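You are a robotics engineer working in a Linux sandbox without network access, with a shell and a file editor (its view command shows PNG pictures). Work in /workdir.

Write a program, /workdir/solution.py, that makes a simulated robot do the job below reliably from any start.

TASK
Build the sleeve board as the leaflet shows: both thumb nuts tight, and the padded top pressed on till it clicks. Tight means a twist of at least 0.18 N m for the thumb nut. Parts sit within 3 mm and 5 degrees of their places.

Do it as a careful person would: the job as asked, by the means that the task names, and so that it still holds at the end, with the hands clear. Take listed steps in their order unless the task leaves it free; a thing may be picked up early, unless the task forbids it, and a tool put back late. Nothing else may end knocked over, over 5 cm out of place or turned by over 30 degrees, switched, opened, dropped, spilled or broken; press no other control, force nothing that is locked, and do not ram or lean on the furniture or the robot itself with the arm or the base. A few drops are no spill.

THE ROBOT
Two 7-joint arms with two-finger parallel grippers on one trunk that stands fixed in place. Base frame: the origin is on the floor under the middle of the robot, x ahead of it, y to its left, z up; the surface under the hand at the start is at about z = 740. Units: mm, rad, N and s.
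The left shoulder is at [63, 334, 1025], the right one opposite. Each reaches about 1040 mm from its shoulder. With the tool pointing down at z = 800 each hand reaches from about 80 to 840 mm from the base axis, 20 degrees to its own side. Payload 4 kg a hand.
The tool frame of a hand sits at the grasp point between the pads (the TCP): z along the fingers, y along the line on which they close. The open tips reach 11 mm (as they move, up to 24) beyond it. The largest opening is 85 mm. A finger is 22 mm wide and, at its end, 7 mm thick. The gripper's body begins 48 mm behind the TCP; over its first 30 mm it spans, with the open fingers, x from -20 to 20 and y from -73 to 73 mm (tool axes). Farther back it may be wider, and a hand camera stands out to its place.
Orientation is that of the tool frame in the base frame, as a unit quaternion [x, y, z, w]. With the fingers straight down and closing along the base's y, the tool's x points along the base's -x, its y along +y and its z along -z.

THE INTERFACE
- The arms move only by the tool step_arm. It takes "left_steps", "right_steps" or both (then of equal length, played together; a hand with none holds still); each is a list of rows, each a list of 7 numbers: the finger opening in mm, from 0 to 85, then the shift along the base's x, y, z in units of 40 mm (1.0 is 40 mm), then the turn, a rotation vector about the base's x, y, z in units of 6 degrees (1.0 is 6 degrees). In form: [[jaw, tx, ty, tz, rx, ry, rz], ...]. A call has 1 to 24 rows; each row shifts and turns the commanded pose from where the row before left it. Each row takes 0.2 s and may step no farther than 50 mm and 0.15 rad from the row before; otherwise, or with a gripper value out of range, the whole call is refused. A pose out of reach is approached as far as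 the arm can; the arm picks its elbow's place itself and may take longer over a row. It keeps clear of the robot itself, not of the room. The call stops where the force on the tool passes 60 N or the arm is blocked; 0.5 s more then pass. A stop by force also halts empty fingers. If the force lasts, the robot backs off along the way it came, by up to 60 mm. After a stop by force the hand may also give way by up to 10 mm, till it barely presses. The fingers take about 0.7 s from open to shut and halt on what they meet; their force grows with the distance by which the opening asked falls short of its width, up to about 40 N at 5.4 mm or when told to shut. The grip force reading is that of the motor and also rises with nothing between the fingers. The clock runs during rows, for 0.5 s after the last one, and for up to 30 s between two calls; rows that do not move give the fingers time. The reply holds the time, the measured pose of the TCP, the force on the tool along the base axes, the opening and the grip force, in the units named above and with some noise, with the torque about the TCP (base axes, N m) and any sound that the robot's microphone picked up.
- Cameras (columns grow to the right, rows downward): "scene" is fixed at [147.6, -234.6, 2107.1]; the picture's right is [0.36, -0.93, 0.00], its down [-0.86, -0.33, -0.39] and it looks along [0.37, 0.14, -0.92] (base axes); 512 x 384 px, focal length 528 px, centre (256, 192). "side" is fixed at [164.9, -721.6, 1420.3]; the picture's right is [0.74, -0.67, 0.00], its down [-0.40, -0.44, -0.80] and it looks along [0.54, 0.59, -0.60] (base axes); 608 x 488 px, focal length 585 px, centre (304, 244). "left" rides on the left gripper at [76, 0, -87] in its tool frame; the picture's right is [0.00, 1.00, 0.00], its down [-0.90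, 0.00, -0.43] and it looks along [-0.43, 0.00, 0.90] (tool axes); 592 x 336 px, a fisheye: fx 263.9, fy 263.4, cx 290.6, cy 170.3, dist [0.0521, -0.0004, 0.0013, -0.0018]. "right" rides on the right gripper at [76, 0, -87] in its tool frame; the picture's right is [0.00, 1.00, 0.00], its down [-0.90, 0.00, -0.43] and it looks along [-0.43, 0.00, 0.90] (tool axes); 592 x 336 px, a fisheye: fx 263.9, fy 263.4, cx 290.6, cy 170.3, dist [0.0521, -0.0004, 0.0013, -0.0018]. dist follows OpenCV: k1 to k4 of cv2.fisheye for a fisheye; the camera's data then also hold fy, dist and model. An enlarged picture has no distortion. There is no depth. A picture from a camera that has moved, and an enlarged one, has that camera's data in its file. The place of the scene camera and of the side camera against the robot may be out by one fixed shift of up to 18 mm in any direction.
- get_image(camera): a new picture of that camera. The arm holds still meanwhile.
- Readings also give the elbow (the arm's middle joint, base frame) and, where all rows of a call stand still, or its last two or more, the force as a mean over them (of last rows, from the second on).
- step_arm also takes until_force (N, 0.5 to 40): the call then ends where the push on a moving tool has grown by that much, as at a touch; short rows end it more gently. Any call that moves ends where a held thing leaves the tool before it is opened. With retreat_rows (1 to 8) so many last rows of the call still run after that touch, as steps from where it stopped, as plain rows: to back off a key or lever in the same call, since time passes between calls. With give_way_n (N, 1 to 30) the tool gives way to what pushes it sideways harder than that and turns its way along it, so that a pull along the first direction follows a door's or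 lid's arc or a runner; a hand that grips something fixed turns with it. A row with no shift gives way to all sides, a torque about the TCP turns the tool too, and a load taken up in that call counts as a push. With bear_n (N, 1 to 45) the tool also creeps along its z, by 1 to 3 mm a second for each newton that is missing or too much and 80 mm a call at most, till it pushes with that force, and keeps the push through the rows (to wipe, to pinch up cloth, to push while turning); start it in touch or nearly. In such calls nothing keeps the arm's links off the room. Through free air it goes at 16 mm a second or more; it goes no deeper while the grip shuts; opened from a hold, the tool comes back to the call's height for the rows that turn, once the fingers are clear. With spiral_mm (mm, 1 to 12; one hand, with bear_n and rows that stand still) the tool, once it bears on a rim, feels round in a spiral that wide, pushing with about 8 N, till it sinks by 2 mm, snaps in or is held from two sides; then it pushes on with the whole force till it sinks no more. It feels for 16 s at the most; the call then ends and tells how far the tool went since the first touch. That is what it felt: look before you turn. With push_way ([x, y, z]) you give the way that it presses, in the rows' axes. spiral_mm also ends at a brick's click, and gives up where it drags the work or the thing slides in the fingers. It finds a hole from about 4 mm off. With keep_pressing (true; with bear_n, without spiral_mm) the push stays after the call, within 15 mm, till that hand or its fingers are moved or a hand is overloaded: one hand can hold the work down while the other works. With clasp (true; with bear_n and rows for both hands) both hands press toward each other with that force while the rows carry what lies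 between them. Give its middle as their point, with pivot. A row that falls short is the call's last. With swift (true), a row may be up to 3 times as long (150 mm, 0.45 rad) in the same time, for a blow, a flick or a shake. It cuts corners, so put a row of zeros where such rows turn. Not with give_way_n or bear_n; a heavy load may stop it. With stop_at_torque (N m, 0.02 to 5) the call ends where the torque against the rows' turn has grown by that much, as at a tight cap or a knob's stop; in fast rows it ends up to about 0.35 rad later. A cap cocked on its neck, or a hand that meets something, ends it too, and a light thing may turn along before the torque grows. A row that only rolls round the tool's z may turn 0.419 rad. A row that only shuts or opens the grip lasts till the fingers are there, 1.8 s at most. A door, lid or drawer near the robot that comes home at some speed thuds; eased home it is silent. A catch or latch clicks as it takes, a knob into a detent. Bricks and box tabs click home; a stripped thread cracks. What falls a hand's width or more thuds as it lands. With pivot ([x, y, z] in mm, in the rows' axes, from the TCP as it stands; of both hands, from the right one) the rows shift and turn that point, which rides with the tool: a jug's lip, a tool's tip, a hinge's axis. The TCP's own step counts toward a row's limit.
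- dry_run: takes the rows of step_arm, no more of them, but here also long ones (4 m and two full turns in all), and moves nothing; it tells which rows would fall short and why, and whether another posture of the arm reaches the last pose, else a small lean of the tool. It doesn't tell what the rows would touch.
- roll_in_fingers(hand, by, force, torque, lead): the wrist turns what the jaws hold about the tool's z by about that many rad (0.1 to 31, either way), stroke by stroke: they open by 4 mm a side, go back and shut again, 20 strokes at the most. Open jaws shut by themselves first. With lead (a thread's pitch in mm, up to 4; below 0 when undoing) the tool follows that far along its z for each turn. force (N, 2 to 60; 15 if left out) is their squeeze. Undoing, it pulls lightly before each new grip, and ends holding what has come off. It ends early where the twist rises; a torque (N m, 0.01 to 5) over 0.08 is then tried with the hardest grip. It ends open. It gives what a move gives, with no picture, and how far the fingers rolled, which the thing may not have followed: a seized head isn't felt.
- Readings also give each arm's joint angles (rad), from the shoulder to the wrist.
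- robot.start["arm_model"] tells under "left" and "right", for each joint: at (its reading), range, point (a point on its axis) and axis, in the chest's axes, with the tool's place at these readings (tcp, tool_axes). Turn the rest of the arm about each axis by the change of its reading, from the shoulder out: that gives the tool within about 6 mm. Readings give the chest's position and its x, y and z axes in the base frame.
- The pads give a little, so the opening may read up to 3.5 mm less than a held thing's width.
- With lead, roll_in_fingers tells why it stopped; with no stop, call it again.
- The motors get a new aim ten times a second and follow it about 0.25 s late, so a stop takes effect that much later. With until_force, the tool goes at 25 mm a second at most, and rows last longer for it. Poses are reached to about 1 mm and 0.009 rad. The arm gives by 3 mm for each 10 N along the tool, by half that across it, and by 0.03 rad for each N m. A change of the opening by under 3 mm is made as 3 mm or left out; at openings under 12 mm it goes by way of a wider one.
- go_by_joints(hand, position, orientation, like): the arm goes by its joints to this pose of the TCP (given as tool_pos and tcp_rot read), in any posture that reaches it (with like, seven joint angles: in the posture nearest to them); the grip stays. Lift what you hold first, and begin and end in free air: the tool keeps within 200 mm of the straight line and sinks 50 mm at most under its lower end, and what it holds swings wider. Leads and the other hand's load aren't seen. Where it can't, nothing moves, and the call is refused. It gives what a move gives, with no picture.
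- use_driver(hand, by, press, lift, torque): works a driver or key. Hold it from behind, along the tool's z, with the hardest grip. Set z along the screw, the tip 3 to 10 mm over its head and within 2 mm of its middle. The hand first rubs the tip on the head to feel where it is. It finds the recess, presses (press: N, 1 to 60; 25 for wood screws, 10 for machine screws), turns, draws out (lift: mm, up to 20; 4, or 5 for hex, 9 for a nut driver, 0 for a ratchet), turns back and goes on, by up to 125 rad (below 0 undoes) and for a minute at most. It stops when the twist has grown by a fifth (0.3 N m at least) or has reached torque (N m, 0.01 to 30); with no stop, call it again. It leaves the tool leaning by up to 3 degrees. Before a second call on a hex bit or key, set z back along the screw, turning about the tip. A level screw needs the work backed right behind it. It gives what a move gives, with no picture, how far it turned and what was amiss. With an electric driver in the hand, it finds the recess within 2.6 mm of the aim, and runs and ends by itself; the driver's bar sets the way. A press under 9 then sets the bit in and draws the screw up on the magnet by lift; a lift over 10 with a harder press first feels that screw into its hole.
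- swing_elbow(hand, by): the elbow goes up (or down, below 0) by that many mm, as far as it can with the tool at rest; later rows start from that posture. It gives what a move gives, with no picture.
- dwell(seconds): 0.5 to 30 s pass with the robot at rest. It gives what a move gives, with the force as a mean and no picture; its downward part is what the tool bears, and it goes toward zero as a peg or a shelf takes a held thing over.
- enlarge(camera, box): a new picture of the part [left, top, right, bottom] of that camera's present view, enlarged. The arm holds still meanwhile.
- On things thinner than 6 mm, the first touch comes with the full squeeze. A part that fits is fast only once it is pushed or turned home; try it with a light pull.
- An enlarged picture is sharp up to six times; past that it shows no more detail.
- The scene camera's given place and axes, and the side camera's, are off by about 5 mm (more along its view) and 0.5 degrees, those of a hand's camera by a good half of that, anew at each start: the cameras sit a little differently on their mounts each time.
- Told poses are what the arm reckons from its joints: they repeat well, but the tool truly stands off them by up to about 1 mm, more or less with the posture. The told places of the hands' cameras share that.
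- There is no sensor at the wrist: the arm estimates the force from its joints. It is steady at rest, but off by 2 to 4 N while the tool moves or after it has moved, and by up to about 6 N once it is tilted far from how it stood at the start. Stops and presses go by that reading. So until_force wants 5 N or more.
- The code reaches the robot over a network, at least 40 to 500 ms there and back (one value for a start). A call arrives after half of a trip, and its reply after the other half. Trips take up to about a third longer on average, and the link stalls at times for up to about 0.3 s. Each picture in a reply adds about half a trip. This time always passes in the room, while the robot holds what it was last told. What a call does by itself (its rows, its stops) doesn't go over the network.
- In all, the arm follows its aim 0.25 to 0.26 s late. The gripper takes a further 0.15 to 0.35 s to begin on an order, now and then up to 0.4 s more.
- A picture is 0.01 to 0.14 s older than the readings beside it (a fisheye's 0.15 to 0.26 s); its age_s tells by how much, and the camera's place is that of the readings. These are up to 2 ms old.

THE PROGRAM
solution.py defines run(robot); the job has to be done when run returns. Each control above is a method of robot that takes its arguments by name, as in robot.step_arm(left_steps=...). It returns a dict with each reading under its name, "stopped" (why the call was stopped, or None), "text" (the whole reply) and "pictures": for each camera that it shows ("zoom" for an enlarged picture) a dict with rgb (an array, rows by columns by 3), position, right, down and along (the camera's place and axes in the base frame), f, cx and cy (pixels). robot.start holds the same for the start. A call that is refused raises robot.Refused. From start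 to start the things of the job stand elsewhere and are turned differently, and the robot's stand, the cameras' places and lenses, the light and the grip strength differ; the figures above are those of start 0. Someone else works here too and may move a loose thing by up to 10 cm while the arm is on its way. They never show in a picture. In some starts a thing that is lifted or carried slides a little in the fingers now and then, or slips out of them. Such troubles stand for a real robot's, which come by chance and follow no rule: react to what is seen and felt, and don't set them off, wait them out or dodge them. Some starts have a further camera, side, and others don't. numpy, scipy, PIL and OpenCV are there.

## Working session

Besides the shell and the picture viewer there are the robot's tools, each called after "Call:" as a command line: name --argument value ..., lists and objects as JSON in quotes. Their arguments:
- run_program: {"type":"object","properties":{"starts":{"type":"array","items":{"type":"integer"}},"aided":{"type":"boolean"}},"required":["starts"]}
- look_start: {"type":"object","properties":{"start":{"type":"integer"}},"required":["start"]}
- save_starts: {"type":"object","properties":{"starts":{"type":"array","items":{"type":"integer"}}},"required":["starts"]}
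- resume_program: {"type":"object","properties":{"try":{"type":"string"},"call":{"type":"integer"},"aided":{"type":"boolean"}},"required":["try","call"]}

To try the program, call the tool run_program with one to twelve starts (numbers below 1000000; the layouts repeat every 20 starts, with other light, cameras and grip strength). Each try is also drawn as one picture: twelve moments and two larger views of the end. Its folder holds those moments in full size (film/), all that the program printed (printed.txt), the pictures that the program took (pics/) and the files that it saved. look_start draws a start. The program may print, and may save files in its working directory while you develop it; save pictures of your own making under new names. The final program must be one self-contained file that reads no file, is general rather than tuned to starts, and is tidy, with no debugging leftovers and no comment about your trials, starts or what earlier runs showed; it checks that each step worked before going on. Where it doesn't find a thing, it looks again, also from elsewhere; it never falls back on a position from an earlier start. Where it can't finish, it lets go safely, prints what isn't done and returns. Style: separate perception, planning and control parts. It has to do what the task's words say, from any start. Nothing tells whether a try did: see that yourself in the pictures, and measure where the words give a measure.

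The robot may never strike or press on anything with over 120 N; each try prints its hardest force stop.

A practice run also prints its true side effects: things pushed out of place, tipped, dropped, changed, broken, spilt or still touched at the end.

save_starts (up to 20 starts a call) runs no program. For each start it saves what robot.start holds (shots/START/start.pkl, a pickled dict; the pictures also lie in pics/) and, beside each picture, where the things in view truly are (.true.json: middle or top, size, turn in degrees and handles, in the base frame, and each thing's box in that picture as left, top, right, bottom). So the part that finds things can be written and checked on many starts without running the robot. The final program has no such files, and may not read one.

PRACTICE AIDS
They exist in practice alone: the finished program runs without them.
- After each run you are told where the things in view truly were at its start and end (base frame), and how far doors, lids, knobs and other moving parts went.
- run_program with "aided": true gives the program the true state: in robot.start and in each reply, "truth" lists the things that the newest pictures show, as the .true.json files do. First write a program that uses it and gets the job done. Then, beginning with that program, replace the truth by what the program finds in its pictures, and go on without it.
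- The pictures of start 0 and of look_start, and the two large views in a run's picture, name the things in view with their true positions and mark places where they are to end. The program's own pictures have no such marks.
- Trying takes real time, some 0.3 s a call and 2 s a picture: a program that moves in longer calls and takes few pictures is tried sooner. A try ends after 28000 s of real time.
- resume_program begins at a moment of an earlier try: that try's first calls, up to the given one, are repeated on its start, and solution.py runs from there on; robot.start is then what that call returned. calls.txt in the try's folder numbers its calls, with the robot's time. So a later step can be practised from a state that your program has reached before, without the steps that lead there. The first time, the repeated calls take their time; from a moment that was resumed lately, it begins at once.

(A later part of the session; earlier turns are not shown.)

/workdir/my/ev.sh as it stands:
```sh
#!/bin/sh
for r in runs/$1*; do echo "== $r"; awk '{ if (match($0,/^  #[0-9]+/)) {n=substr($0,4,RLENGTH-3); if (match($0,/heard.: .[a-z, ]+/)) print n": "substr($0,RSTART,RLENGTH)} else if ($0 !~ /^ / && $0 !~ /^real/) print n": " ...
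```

Call:
run_program --starts '[1215,1216,1217,1219,1213,1214,1201,1203,1209,1212,1202,1205]'

```text
start 1215: the program ran to its end; ended at 1063 s after 301 calls; force stops 0; side effects: none; picture: runs/014_start1215/film.png
truly, at the start (base frame, mm): sleeve board base middle [650.0, -55.0, 803.0], turned 63.0 degrees; sleeve board arm middle [730.0, -343.0, 767.0], turned 179.0 degrees; wooden post middle [751.0, 287.0, 783.0], turned -97.0 degrees; washer middle [635.0, 302.0, 755.0], turned -97.0 degrees; wooden post middle [740.0, 198.0, 783.0], turned -97.0 degrees; washer middle [624.0, 212.0, 755.0], turned -97.0 degrees; thumb nut middle [690.0, 295.0, 752.0], turned -97.0 degrees; thumb nut middle [679.0, 206.0, 752.0], turned -97.0 degrees; padded top middle [729.0, -437.0, 768.0], turned 179.0 degrees; sleeve board parts tray middle [684.0, 250.0, 747.0], turned -97.0 degrees; sleeve board tray middle [727.0, -390.0, 750.0], turned -91.0 degrees; sleeve board leaflet middle [896.0, -48.0, 873.0], turned -95.0 degrees; small orange t-shirt middle [693.0, 555.0, 775.0], its own corners (two of the hem, then the upper outer ends) [[609.0, 549.0, 747.0], [678.0, 560.0, 745.0], [727.0, 446.0, 745.0], [643.0, 634.0, 745.0]], the middle of its top edge [766.0, 520.0, 749.0], 20% lying open
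truly, at the end (base frame, mm): sleeve board base middle [632.0, -37.0, 803.0], turned 65.0 degrees; sleeve board arm middle [631.0, -38.0, 842.0], turned 65.0 degrees; wooden post middle [639.0, -23.0, 797.0], turned -126.0 degrees; washer middle [639.0, -23.0, 850.0], turned -128.0 degrees; wooden post middle [688.0, 81.0, 797.0], turned -108.0 degrees; washer middle [687.0, 80.0, 850.0], turned -105.0 degrees; thumb nut middle [639.0, -23.0, 858.0], turned -149.0 degrees; thumb nut middle [687.0, 81.0, 858.0], turned -132.0 degrees; padded top middle [631.0, -38.0, 857.0], turned 65.0 degrees; small orange t-shirt middle [693.0, 555.0, 775.0], its own corners (two of the hem, then the upper outer ends) [[609.0, 549.0, 747.0], [678.0, 560.0, 745.0], [727.0, 446.0, 745.0], [643.0, 634.0, 745.0]], the middle of its top edge [766.0, 520.0, 749.0], 20% lying open
The sleeve board is built.
real 1654 {'step_arm': 559, 'get_image': 11, 'enlarge': 65, 'roll_in_fingers': 974}

start 1216: the program ran to its end; ended at 1081 s after 294 calls; force stops 0; side effects: none; picture: runs/014_start1216/film.png
truly, at the start (base frame, mm): sleeve board base middle [631.0, -24.0, 803.0], turned 149.0 degrees; sleeve board arm middle [718.0, -363.0, 767.0], turned 174.0 degrees; wooden post middle [745.0, 271.0, 783.0], turned -88.0 degrees; washer middle [629.0, 266.0, 755.0], turned -88.0 degrees; wooden post middle [749.0, 181.0, 783.0], turned -88.0 degrees; washer middle [632.0, 177.0, 755.0], turned -88.0 degrees; thumb nut middle [683.0, 269.0, 752.0], turned -88.0 degrees; thumb nut middle [687.0, 179.0, 752.0], turned -88.0 degrees; padded top middle [708.0, -457.0, 768.0], turned 174.0 degrees; sleeve board parts tray middle [685.0, 224.0, 747.0],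 turned -88.0 degrees
truly, at the end (base frame, mm): sleeve board base middle [630.0, -25.0, 803.0], turned 149.0 degrees; sleeve board arm middle [632.0, -27.0, 842.0], turned 149.0 degrees; wooden post middle [618.0, -17.0, 797.0], turned -110.0 degrees; washer middle [617.0, -17.0, 850.0], turned -107.0 degrees; wooden post middle [519.0, 41.0, 797.0], turned -108.0 degrees; washer middle [519.0, 42.0, 850.0], turned -107.0 degrees; thumb nut middle [618.0, -17.0, 858.0], turned -134.0 degrees; thumb nut middle [519.0, 42.0, 858.0], turned -122.0 degrees; padded top middle [632.0, -27.0, 857.0], turned 149.0 degrees; small orange t-shirt middle [709.0, 525.0, 775.0], its own corners (two of the hem, then the upper outer ends) [[626.0, 517.0, 747.0], [695.0, 529.0, 745.0], [746.0, 417.0, 745.0], [658.0, 603.0, 745.0]], the middle of its top edge [784.0, 492.0, 749.0], 20% lying open
The sleeve board is built.
real 1773 {'step_arm': 725, 'get_image': 10, 'enlarge': 78, 'roll_in_fingers': 918}

start 1217: the program ran to its end; ended at 1086 s after 313 calls; force stops 0; side effects: none; picture: runs/014_start1217/film.png
truly, at the start (base frame, mm): sleeve board base middle [582.0, -15.0, 803.0], turned 11.0 degrees; sleeve board arm middle [734.0, -268.0, 767.0], turned -173.0 degrees; wooden post middle [665.0, 334.0, 783.0], turned -81.0 degrees; washer middle [550.0, 314.0, 755.0], turned -81.0 degrees; wooden post middle [680.0, 245.0, 783.0], turned -81.0 degrees; washer middle [565.0, 226.0, 755.0], turned -81.0 degrees; thumb nut middle [604.0, 323.0, 752.0], turned -81.0 degrees; thumb nut middle [619.0, 235.0, 752.0], turned -81.0 degrees; padded top middle [746.0, -361.0, 768.0], turned -173.0 degrees; sleeve board tray middle [737.0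, -315.0, 750.0], turned -83.0 degrees; sleeve board parts tray middle [611.0, 279.0, 747.0], turned -81.0 degrees
truly, at the end (base frame, mm): sleeve board base middle [534.0, -12.0, 803.0], turned 14.0 degrees; sleeve board arm middle [532.0, -12.0, 842.0], turned 13.0 degrees; wooden post middle [548.0, -9.0, 797.0], turned -112.0 degrees; washer middle [549.0, -9.0, 850.0], turned -111.0 degrees; wooden post middle [661.0, 18.0, 797.0], turned -102.0 degrees; washer middle [660.0, 18.0, 850.0], turned -103.0 degrees; thumb nut middle [548.0, -9.0, 858.0], turned -127.0 degrees; thumb nut middle [660.0, 18.0, 858.0], turned -119.0 degrees; padded top middle [532.0, -12.0, 857.0], turned 13.0 degrees; small orange t-shirt middle [589.0, 597.0, 775.0], its own corners (two of the hem, then the upper outer ends) [[508.0, 574.0, 747.0], [574.0, 599.0, 745.0], [643.0, 497.0, 745.0], [525.0, 665.0, 745.0]], the middle of its top edge [668.0, 577.0, 749.0], 20% lying open; ironing tub middle [674.0, 592.0, 780.0], turned -85.0 degrees
The sleeve board is built.
real 1876 {'step_arm': 745, 'get_image': 11, 'enlarge': 62, 'roll_in_fingers': 1016}

start 1219: the program ran to its end; ended at 1880 s after 691 calls; force stops 0; side effects: none; picture: runs/014_start1219/film.png
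truly, at the start (base frame, mm): sleeve board base middle [533.0, -83.0, 803.0], turned 179.0 degrees; sleeve board arm middle [769.0, -302.0, 767.0], turned -179.0 degrees; wooden post middle [663.0, 332.0, 783.0], turned -89.0 degrees; washer middle [546.0, 331.0, 755.0], turned -89.0 degrees; wooden post middle [664.0, 242.0, 783.0], turned -89.0 degrees; washer middle [547.0, 241.0, 755.0], turned -89.0 degrees; thumb nut middle [601.0, 332.0, 752.0], turned -89.0 degrees; thumb nut middle [602.0, 242.0, 752.0], turned -89.0 degrees; padded top middle [771.0, -396.0, 768.0], turned -179.0 degrees; sleeve board parts tray middle [602.0, 287.0, 747.0], turned -89.0 degrees; small orange t-shirt middle [553.0, 578.0, 775.0], its own corners (two of the hem, then the upper outer ends) [[472.0, 558.0, 747.0], [538.0, 580.0, 745.0], [605.0, 476.0, 745.0], [492.0, 648.0, 745.0]], the middle of its top edge [631.0, 556.0, 749.0], 20% lying open; ironing tub middle [638.0, 571.0, 780.0], turned -87.0 degrees; small orange t-shirt middle [726.0, 574.0, 775.0], its own corners (two of the hem, then the upper outer ends) [[697.0, 564.0, 746.0], [724.0, 557.0, 745.0], [796.0, 494.0, 745.0], [707.0, 673.0, 746.0]], the middle of its top edge [767.0, 606.0, 746.0], 20% lying open
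truly, at the end (base frame, mm): sleeve board base middle [533.0, -84.0, 803.0], turned 179.0 degrees; sleeve board arm middle [536.0, -85.0, 842.0], turned 179.0 degrees; wooden post middle [518.0, -83.0, 797.0], turned -132.0 degrees; washer middle [518.0, -83.0, 850.0], turned -131.0 degrees; wooden post middle [403.0, -82.0, 797.0], turned -126.0 degrees; washer middle [403.0, -82.0, 850.0], turned -125.0 degrees; thumb nut middle [518.0, -83.0, 858.0], turned -144.0 degrees; thumb nut middle [403.0, -81.0, 864.0], turned -105.0 degrees; padded top middle [771.0, -396.0, 768.0], turned -179.0 degrees; small orange t-shirt middle [553.0, 578.0, 775.0], its own corners (two of the hem, then the upper outer ends) [[472.0, 558.0, 747.0], [538.0, 580.0, 745.0], [605.0, 476.0, 745.0], [492.0, 648.0, 745.0]], the middle of its top edge [631.0, 556.0, 749.0], 20% lying open; ironing tub middle [638.0, 571.0, 780.0], turned -87.0 degrees; small orange t-shirt middle [726.0, 574.0, 775.0], its own corners (two of the hem, then the upper outer ends) [[697.0, 564.0, 746.0], [724.0, 557.0, 745.0], [796.0, 494.0, 745.0], [707.0, 673.0, 746.0]], the middle of its top edge [767.0, 606.0, 746.0], 20% lying open
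the nut on the outer bolt: the thumb nut slipped out of the fingers
the nut on the outer bolt: it is not on the bolt
the nut on the outer bolt: no loose thumb nut is in sight
the nut on the outer bolt: no loose thumb nut is in sight
the nut on the outer bolt: no loose thumb nut is in sight
the nut on the outer bolt: no loose thumb nut is in sight
the nut on the outer bolt: no loose thumb nut is in sight
the nut on the outer bolt: no loose thumb nut is in sight
tightening the nut on the outer bolt: no loose thumb nut is in sight
tightening the nut on the outer bolt: no loose thumb nut is in sight
tightening the nut on the outer bolt: no loose thumb nut is in sight
tightening the nut on the outer bolt: no loose thumb nut is in sight
tightening the nut on the outer bolt: no loose thumb nut is in sight
tightening the nut on the outer bolt: no loose thumb nut is in sight
tightening the nut on the outer bolt: the nut is not tight on its washer
tightening the nut on the outer bolt: no loose thumb nut is in sight
tightening the nut on the outer bolt: no loose thumb nut is in sight
tightening the nut on the outer bolt: no loose thumb nut is in sight
Not done: tightening the nut on the outer bolt; the padded top; pressing the top home.
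real 2356 {'step_arm': 1309, 'get_image': 41, 'enlarge': 195, 'roll_in_fingers': 620, 'go_by_joints': 16}

start 1213: the program ran to its end; ended at 968 s after 304 calls; force stops 0; side effects: none; picture: runs/014_start1213/film.png
truly, at the start (base frame, mm): sleeve board base middle [665.0, -2.0, 803.0], turned 112.0 degrees; sleeve board arm middle [691.0, -289.0, 767.0], turned -170.0 degrees; wooden post middle [649.0, 397.0, 783.0], turned -85.0 degrees; washer middle [532.0, 386.0, 755.0], turned -85.0 degrees; wooden post middle [657.0, 307.0, 783.0], turned -85.0 degrees; washer middle [540.0, 296.0, 755.0], turned -85.0 degrees; thumb nut middle [587.0, 391.0, 752.0], turned -85.0 degrees; thumb nut middle [595.0, 301.0, 752.0], turned -85.0 degrees; padded top middle [707.0, -382.0, 768.0], turned -170.0 degrees; sleeve board parts tray middle [591.0, 346.0, 747.0], turned -85.0 degrees; sleeve board tray middle [696.0, -336.0, 750.0], turned -80.0 degrees; small orange t-shirt middle [570.0, 610.0, 775.0], its own corners (two of the hem, then the upper outer ends) [[489.0, 590.0, 747.0], [555.0, 612.0, 745.0], [621.0, 508.0, 745.0], [509.0, 680.0, 745.0]], the middle of its top edge [648.0, 588.0, 749.0], 20% lying open
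truly, at the end (base frame, mm): sleeve board base middle [636.0, -11.0, 803.0], turned 114.0 degrees; sleeve board arm middle [637.0, -14.0, 842.0], turned 114.0 degrees; wooden post middle [583.0, 107.0, 797.0], turned -114.0 degrees; washer middle [631.0, 2.0, 850.0], turned -122.0 degrees; wooden post middle [630.0, 2.0, 797.0], turned -112.0 degrees; washer middle [583.0, 107.0, 850.0], turned -96.0 degrees; thumb nut middle [583.0, 107.0, 858.0], turned -139.0 degrees; thumb nut middle [630.0, 2.0, 858.0], turned -135.0 degrees; padded top middle [637.0, -14.0, 857.0], turned 114.0 degrees; small orange t-shirt middle [570.0, 610.0, 775.0], its own corners (two of the hem, then the upper outer ends) [[489.0, 590.0, 747.0], [555.0, 612.0, 745.0], [621.0, 508.0, 745.0], [509.0, 680.0, 745.0]], the middle of its top edge [648.0, 588.0, 749.0], 20% lying open; ironing tub middle [655.0, 603.0, 780.0], turned -87.0 degrees; sleeve board parts tray middle [591.0, 346.0, 747.0], turned -85.0 degrees
The sleeve board is built.
real 1641 {'step_arm': 593, 'get_image': 8, 'enlarge': 49, 'roll_in_fingers': 952}

start 1214: the program ran to its end; ended at 1022 s after 327 calls; force stops 0; side effects: none; picture: runs/014_start1214/film.png
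truly, at the start (base frame, mm): sleeve board base middle [655.0, 20.0, 803.0], turned 128.0 degrees; sleeve board arm middle [736.0, -262.0, 767.0], turned -171.0 degrees; wooden post middle [668.0, 380.0, 783.0], turned -79.0 degrees; washer middle [553.0, 358.0, 755.0], turned -79.0 degrees; wooden post middle [685.0, 292.0, 783.0], turned -79.0 degrees; washer middle [570.0, 270.0, 755.0], turned -79.0 degrees; thumb nut middle [607.0, 369.0, 752.0], turned -79.0 degrees; thumb nut middle [624.0, 280.0, 752.0], turned -79.0 degrees; padded top middle [750.0, -355.0, 768.0], turned -171.0 degrees; sleeve board parts tray middle [616.0, 324.0, 747.0], turned -79.0 degrees; small orange t-shirt middle [579.0, 608.0, 775.0], its own corners (two of the hem, then the upper outer ends) [[498.0, 585.0, 747.0], [564.0, 610.0, 745.0], [634.0, 509.0, 745.0], [515.0, 676.0, 745.0]], the middle of its top edge [658.0, 589.0, 749.0], 20% lying open; ironing tub middle [664.0, 604.0, 780.0], turned -84.0 degrees; small orange t-shirt middle [752.0, 611.0, 775.0], its own corners (two of the hem, then the upper outer ends) [[724.0, 600.0, 746.0], [751.0, 593.0, 745.0], [824.0, 533.0, 745.0], [729.0, 709.0, 746.0]], the middle of its top edge [792.0, 644.0, 746.0], 20% lying open
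truly, at the end (base frame, mm): sleeve board base middle [635.0, 0.0, 803.0], turned 129.0 degrees; sleeve board arm middle [636.0, -2.0, 842.0], turned 128.0 degrees; wooden post middle [625.0, 12.0, 797.0], turned -113.0 degrees; washer middle [626.0, 11.0, 850.0], turned -108.0 degrees; wooden post middle [554.0, 102.0, 797.0], turned -101.0 degrees; washer middle [553.0, 101.0, 850.0], turned -100.0 degrees; thumb nut middle [625.0, 12.0, 858.0], turned -138.0 degrees; thumb nut middle [553.0, 102.0, 858.0], turned -126.0 degrees; padded top middle [636.0, -2.0, 857.0], turned 128.0 degrees; small orange t-shirt middle [579.0, 608.0, 775.0], its own corners (two of the hem, then the upper outer ends) [[498.0, 585.0, 747.0], [564.0, 610.0, 745.0], [634.0, 509.0, 745.0], [515.0, 676.0, 745.0]], the middle of its top edge [658.0, 589.0, 749.0], 20% lying open; ironing tub middle [664.0, 604.0, 780.0], turned -84.0 degrees; sleeve board parts tray middle [616.0, 324.0, 747.0], turned -79.0 degrees
the padded top: the base is not in sight
the padded top: it did not go on
The sleeve board is built.
real 1763 {'step_arm': 634, 'get_image': 10, 'enlarge': 57, 'roll_in_fingers': 1010, 'go_by_joints': 3}

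start 1201: the program ran to its end; ended at 1302 s after 435 calls; force stops 0; side effects: none; picture: runs/014_start1201/film.png
truly, at the start (base frame, mm): sleeve board base middle [580.0, -24.0, 803.0], turned -63.0 degrees; sleeve board arm middle [753.0, -345.0, 767.0], turned 175.0 degrees; wooden post middle [772.0, 324.0, 783.0], turned -87.0 degrees; washer middle [655.0, 319.0, 755.0], turned -87.0 degrees; wooden post middle [776.0, 234.0, 783.0], turned -87.0 degrees; washer middle [659.0, 229.0, 755.0], turned -87.0 degrees; thumb nut middle [710.0, 321.0, 752.0], turned -87.0 degrees; thumb nut middle [714.0, 231.0, 752.0], turned -87.0 degrees; padded top middle [745.0, -439.0, 768.0], turned 175.0 degrees; sleeve board parts tray middle [712.0, 276.0, 747.0], turned -87.0 degrees; small orange t-shirt middle [690.0, 544.0, 775.0], its own corners (two of the hem, then the upper outer ends) [[607.0, 531.0, 747.0], [675.0, 548.0, 745.0], [732.0, 439.0, 745.0], [634.0, 619.0, 745.0]], the middle of its top edge [766.0, 515.0, 749.0], 20% lying open
truly, at the end (base frame, mm): sleeve board base middle [534.0, 14.0, 803.0], turned -67.0 degrees; sleeve board arm middle [533.0, 16.0, 842.0], turned -67.0 degrees; wooden post middle [540.0, 0.0, 797.0], turned -120.0 degrees; washer middle [584.0, -107.0, 850.0], turned -124.0 degrees; wooden post middle [584.0, -105.0, 797.0], turned -113.0 degrees; washer middle [540.0, -1.0, 850.0], turned -108.0 degrees; thumb nut middle [584.0, -106.0, 858.0], turned -153.0 degrees; thumb nut middle [540.0, 0.0, 858.0], turned -142.0 degrees; padded top middle [533.0, 16.0, 857.0], turned -67.0 degrees; small orange t-shirt middle [690.0, 544.0, 775.0], its own corners (two of the hem, then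 the upper outer ends) [[607.0, 531.0, 747.0], [675.0, 548.0, 745.0], [732.0, 439.0, 745.0], [634.0, 619.0, 745.0]], the middle of its top edge [766.0, 515.0, 749.0], 20% lying open
the post on the outer bolt: the post slipped out of the fingers
the post on the outer bolt: the post slipped out of the fingers
the post on the outer bolt: no loose post is in sight
the post on the outer bolt: no loose post is in sight
the nut on the outer bolt: the thumb nut slipped out of the fingers
The sleeve board is built.
real 2013 {'step_arm': 839, 'get_image': 15, 'enlarge': 101, 'roll_in_fingers': 992}

start 1203: the program ran to its end; ended at 995 s after 287 calls; force stops 0; side effects: none; picture: runs/014_start1203/film.png
truly, at the start (base frame, mm): sleeve board base middle [585.0, -83.0, 803.0], turned -169.0 degrees; sleeve board arm middle [749.0, -298.0, 767.0], turned 176.0 degrees; wooden post middle [744.0, 350.0, 783.0], turned -80.0 degrees; washer middle [629.0, 329.0, 755.0], turned -80.0 degrees; wooden post middle [760.0, 261.0, 783.0], turned -80.0 degrees; washer middle [645.0, 240.0, 755.0], turned -80.0 degrees; thumb nut middle [683.0, 339.0, 752.0], turned -80.0 degrees; thumb nut middle [699.0, 250.0, 752.0], turned -80.0 degrees; padded top middle [743.0, -392.0, 768.0], turned 176.0 degrees; sleeve board parts tray middle [691.0, 294.0, 747.0], turned -80.0 degrees; sleeve board tray middle [744.0, -345.0, 750.0], turned -94.0 degrees
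truly, at the end (base frame, mm): sleeve board base middle [586.0, -84.0, 803.0], turned -169.0 degrees; sleeve board arm middle [589.0, -84.0, 842.0], turned -170.0 degrees; wooden post middle [571.0, -87.0, 797.0], turned -116.0 degrees; washer middle [572.0, -87.0, 850.0], turned -114.0 degrees; wooden post middle [458.0, -108.0, 797.0], turned -122.0 degrees; washer middle [458.0, -109.0, 850.0], turned -123.0 degrees; thumb nut middle [571.0, -87.0, 858.0], turned -149.0 degrees; thumb nut middle [458.0, -108.0, 858.0], turned -148.0 degrees; padded top middle [589.0, -84.0, 857.0], turned -170.0 degrees; small orange t-shirt middle [684.0, 592.0, 775.0], its own corners (two of the hem, then the upper outer ends) [[601.0, 578.0, 747.0], [670.0, 595.0, 745.0], [727.0, 486.0, 745.0], [628.0, 667.0, 745.0]], the middle of its top edge [760.0, 563.0, 749.0], 20% lying open
The sleeve board is built.
real 1739 {'step_arm': 644, 'get_image': 7, 'enlarge': 56, 'roll_in_fingers': 994}

start 1209: the program ran to its end; ended at 949 s after 290 calls; force stops 0; side effects: none; picture: runs/014_start1209/film.png
truly, at the start (base frame, mm): sleeve board base middle [534.0, 12.0, 803.0], turned 67.0 degrees; sleeve board arm middle [653.0, -305.0, 767.0], turned 172.0 degrees; wooden post middle [700.0, 366.0, 783.0], turned -94.0 degrees; washer middle [583.0, 375.0, 755.0], turned -94.0 degrees; wooden post middle [693.0, 276.0, 783.0], turned -94.0 degrees; washer middle [576.0, 285.0, 755.0], turned -94.0 degrees; thumb nut middle [638.0, 370.0, 752.0], turned -94.0 degrees; thumb nut middle [631.0, 281.0, 752.0], turned -94.0 degrees; padded top middle [640.0, -398.0, 768.0], turned 172.0 degrees; sleeve board parts tray middle [634.0, 326.0,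 747.0], turned -94.0 degrees; small orange t-shirt middle [640.0, 587.0, 775.0], its own corners (two of the hem, then the upper outer ends) [[556.0, 576.0, 747.0], [625.0, 590.0, 745.0], [680.0, 480.0, 745.0], [586.0, 663.0, 745.0]], the middle of its top edge [715.0, 556.0, 749.0], 20% lying open; ironing tub middle [723.0, 570.0, 780.0], turned -93.0 degrees; sleeve board tray middle [644.0, -351.0, 750.0], turned -98.0 degrees
truly, at the end (base frame, mm): sleeve board base middle [534.0, 13.0, 803.0], turned 67.0 degrees; sleeve board arm middle [533.0, 11.0, 842.0], turned 67.0 degrees; wooden post middle [540.0, 26.0, 797.0], turned -131.0 degrees; washer middle [540.0, 26.0, 850.0], turned -138.0 degrees; wooden post middle [585.0, 132.0, 797.0], turned -110.0 degrees; washer middle [585.0, 131.0, 850.0], turned -110.0 degrees; thumb nut middle [540.0, 26.0, 858.0], turned -154.0 degrees; thumb nut middle [585.0, 132.0, 858.0], turned -134.0 degrees; padded top middle [533.0, 11.0, 857.0], turned 67.0 degrees; small orange t-shirt middle [640.0, 587.0, 775.0], its own corners (two of the hem, then the upper outer ends) [[556.0, 576.0, 747.0], [625.0, 590.0, 745.0], [680.0, 480.0, 745.0], [586.0, 663.0, 745.0]], the middle of its top edge [715.0, 556.0, 749.0], 20% lying open; sleeve board tray middle [644.0, -351.0, 750.0], turned -98.0 degrees; ironing tub middle [723.0, 570.0, 780.0], turned -93.0 degrees; sleeve board parts tray middle [634.0, 326.0, 747.0], turned -94.0 degrees
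The sleeve board is built.
real 1618 {'step_arm': 579, 'get_image': 6, 'enlarge': 51, 'roll_in_fingers': 943}

start 1212: the program ran to its end; ended at 1042 s after 298 calls; force stops 0; side effects: none; picture: runs/014_start1212/film.png
truly, at the start (base frame, mm): sleeve board base middle [518.0, -68.0, 803.0], turned -56.0 degrees; sleeve board arm middle [711.0, -320.0, 767.0], turned 177.0 degrees; wooden post middle [687.0, 320.0, 783.0], turned -95.0 degrees; washer middle [570.0, 329.0, 755.0], turned -95.0 degrees; wooden post middle [680.0, 230.0, 783.0], turned -95.0 degrees; washer middle [563.0, 239.0, 755.0], turned -95.0 degrees; thumb nut middle [625.0, 325.0, 752.0], turned -95.0 degrees; thumb nut middle [618.0, 235.0, 752.0], turned -95.0 degrees; padded top middle [706.0, -414.0, 768.0], turned 177.0 degrees; sleeve board parts tray middle [622.0, 280.0, 747.0], turned -95.0 degrees; sleeve board tray middle [706.0, -367.0, 750.0], turned -93.0 degrees; sleeve board leaflet middle [853.0, 0.0, 873.0], turned -92.0 degrees; small orange t-shirt middle [610.0, 553.0, 775.0], its own corners (two of the hem, then the upper outer ends) [[527.0, 542.0, 747.0], [595.0, 557.0, 745.0], [651.0, 447.0, 745.0], [556.0, 629.0, 745.0]], the middle of its top edge [685.0, 523.0, 749.0], 20% lying open
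truly, at the end (base frame, mm): sleeve board base middle [481.0, -30.0, 803.0], turned -54.0 degrees; sleeve board arm middle [479.0, -28.0, 842.0], turned -54.0 degrees; wooden post middle [489.0, -42.0, 797.0], turned -135.0 degrees; washer middle [489.0, -42.0, 850.0], turned -138.0 degrees; wooden post middle [556.0, -136.0, 797.0], turned -128.0 degrees; washer middle [556.0, -136.0, 850.0], turned -124.0 degrees; thumb nut middle [489.0, -42.0, 858.0], turned -157.0 degrees; thumb nut middle [556.0, -135.0, 858.0], turned -133.0 degrees; padded top middle [479.0, -28.0, 857.0], turned -54.0 degrees; small orange t-shirt middle [610.0, 553.0, 775.0], its own corners (two of the hem, then the upper outer ends) [[527.0, 542.0, 747.0], [595.0, 557.0, 745.0], [651.0, 447.0, 745.0], [556.0, 629.0, 745.0]], the middle of its top edge [685.0, 523.0, 749.0], 20% lying open; ironing tub middle [694.0, 538.0, 780.0], turned -92.0 degrees
The sleeve board is built.
real 1759 {'step_arm': 641, 'get_image': 10, 'enlarge': 63, 'roll_in_fingers': 1001}

start 1202: the program ran to its end; ended at 974 s after 289 calls; force stops 0; side effects: none; picture: runs/014_start1202/film.png
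truly, at the start (base frame, mm): sleeve board base middle [579.0, 71.0, 803.0], turned 173.0 degrees; sleeve board arm middle [750.0, -165.0, 767.0], turned -179.0 degrees; wooden post middle [673.0, 488.0, 783.0], turned -85.0 degrees; washer middle [556.0, 479.0, 755.0], turned -85.0 degrees; wooden post middle [680.0, 398.0, 783.0], turned -85.0 degrees; washer middle [563.0, 389.0, 755.0], turned -85.0 degrees; thumb nut middle [611.0, 483.0, 752.0], turned -85.0 degrees; thumb nut middle [618.0, 393.0, 752.0], turned -85.0 degrees; padded top middle [752.0, -259.0, 768.0], turned -179.0 degrees; sleeve board parts tray middle [614.0, 438.0, 747.0], turned -85.0 degrees; small orange t-shirt middle [579.0, 727.0, 775.0], its own corners (two of the hem, then the upper outer ends) [[498.0, 703.0, 747.0], [564.0, 728.0, 745.0], [635.0, 628.0, 745.0], [514.0, 794.0, 745.0]], the middle of its top edge [658.0, 708.0, 749.0], 20% lying open
truly, at the end (base frame, mm): sleeve board base middle [578.0, 71.0, 803.0], turned 172.0 degrees; sleeve board arm middle [581.0, 70.0, 842.0], turned 172.0 degrees; wooden post middle [563.0, 72.0, 797.0], turned -128.0 degrees; washer middle [449.0, 88.0, 850.0], turned -138.0 degrees; wooden post middle [450.0, 88.0, 797.0], turned -124.0 degrees; washer middle [563.0, 72.0, 850.0], turned -121.0 degrees; thumb nut middle [563.0, 73.0, 858.0], turned -165.0 degrees; thumb nut middle [449.0, 88.0, 858.0], turned -150.0 degrees; padded top middle [581.0, 70.0, 857.0], turned 172.0 degrees; small orange t-shirt middle [579.0, 727.0, 775.0], its own corners (two of the hem, then the upper outer ends) [[498.0, 703.0, 747.0], [564.0, 728.0, 745.0], [635.0, 628.0, 745.0], [514.0, 794.0, 745.0]], the middle of its top edge [658.0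, 708.0, 749.0], 20% lying open; sleeve board parts tray middle [614.0, 438.0, 747.0], turned -85.0 degrees; ironing tub middle [664.0, 724.0, 780.0], turned -84.0 degrees
The sleeve board is built.
real 1666 {'step_arm': 597, 'get_image': 6, 'enlarge': 48, 'roll_in_fingers': 973, 'go_by_joints': 3}

start 1205: the program ran to its end; ended at 1125 s after 315 calls; force stops 0; side effects: none; picture: runs/014_start1205/film.png
truly, at the start (base frame, mm): sleeve board base middle [573.0, 51.0, 803.0], turned -16.0 degrees; sleeve board arm middle [794.0, -268.0, 767.0], turned -175.0 degrees; wooden post middle [716.0, 352.0, 783.0], turned -92.0 degrees; washer middle [599.0, 356.0, 755.0], turned -92.0 degrees; wooden post middle [713.0, 262.0, 783.0], turned -92.0 degrees; washer middle [596.0, 266.0, 755.0], turned -92.0 degrees; thumb nut middle [654.0, 354.0, 752.0], turned -92.0 degrees; thumb nut middle [651.0, 264.0, 752.0], turned -92.0 degrees; padded top middle [802.0, -361.0, 768.0], turned -175.0 degrees; sleeve board parts tray middle [653.0, 309.0, 747.0], turned -92.0 degrees; sleeve board tray middle [795.0, -315.0, 750.0], turned -85.0 degrees
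truly, at the end (base frame, mm): sleeve board base middle [536.0, 59.0, 803.0], turned -14.0 degrees; sleeve board arm middle [535.0, 60.0, 842.0], turned -14.0 degrees; wooden post middle [551.0, 55.0, 797.0], turned -129.0 degrees; washer middle [551.0, 55.0, 850.0], turned -127.0 degrees; wooden post middle [663.0, 28.0, 797.0], turned -113.0 degrees; washer middle [663.0, 28.0, 850.0], turned -104.0 degrees; thumb nut middle [551.0, 55.0, 858.0], turned -146.0 degrees; thumb nut middle [662.0, 28.0, 858.0], turned -134.0 degrees; padded top middle [535.0, 60.0, 857.0], turned -14.0 degrees; small orange t-shirt middle [656.0, 623.0, 775.0], its own corners (two of the hem, then the upper outer ends) [[573.0, 607.0, 747.0], [641.0, 626.0, 745.0], [702.0, 519.0, 745.0], [598.0, 696.0, 745.0]], the middle of its top edge [733.0, 596.0, 749.0], 20% lying open
The sleeve board is built.
real 1816 {'step_arm': 745, 'go_by_joints': 4, 'get_image': 11, 'enlarge': 69, 'roll_in_fingers': 947}
```

```bash
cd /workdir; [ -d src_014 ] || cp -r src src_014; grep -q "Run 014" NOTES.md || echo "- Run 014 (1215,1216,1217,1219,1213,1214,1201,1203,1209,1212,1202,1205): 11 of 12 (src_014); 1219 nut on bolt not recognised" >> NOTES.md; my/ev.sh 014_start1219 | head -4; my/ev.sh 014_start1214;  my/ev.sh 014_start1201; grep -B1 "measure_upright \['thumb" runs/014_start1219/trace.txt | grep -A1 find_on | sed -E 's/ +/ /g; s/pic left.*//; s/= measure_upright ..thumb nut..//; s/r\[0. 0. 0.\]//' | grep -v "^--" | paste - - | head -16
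```

```text
== runs/014_start1219
209: the nut on the outer bolt: the thumb nut slipped out of the fingers
258: the nut on the outer bolt: it is not on the bolt
278: the nut on the outer bolt: no loose thumb nut is in sight
== runs/014_start1214
267: the padded top: the base is not in sight
293: the padded top: it did not go on
312: heard': 'snap
327: The sleeve board is built.
== runs/014_start1201
65: the post on the outer bolt: the post slipped out of the fingers
89: heard': 'thud
89: the post on the outer bolt: the post slipped out of the fingers
114: the post on the outer bolt: no loose post is in sight
139: the post on the outer bolt: no loose post is in sight
334: the nut on the outer bolt: the thumb nut slipped out of the fingers
422: heard': 'snap
435: The sleeve board is built.
 #187 	  ([517.67 -82.82 870.92]  0.83)
 #189 	  ([517.67 -82.82 870.96]  0.82)
 #201 	  ([517.3 -83.08 865.07]  0.79)
 #212 	  ([407.3 -85.38 865.58]  0.20)
 #219 	  ([407.23 -79.89 862.69]  0.23)
 #221 	  ([400.01 -85.77 863.95]  0.23)
 #249 	  ([402.38 -81.32 870.88]  0.51)
 #256 	  ([402.71 -81.72 870.85]  0.50)
 #258 	  ([402.61 -81.18 870.93]  0.54)
 #260 	  ([402.46 -81.26 871.35]  0.51)
 #267 	  ([402.61 -81.5 870.98]  0.50)
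 #269 	  ([402.67 -80.93 871.03]  0.50)
 #280 	  ([402.42 -81.52 871. ]  0.51)
 #287 	  ([402.48 -81.48 871.18]  0.52)
 #289 	  ([402.8 -81.17 870.82]  0.51)
 #300 	  ([402.42 -81.33 871.02]  0.50)
```

```bash
cd /workdir && ls && wc -l src/*
```

```text
my
pics
runs
shots
solution.py
src
src_009
src_012
src_013
src_014
start0
  238 src/a_head.py
  260 src/b_fit.py
  160 src/c_spot.py
  172 src/d_plan.py
  286 src/e_hand.py
  396 src/f_job.py
 1512 total
```

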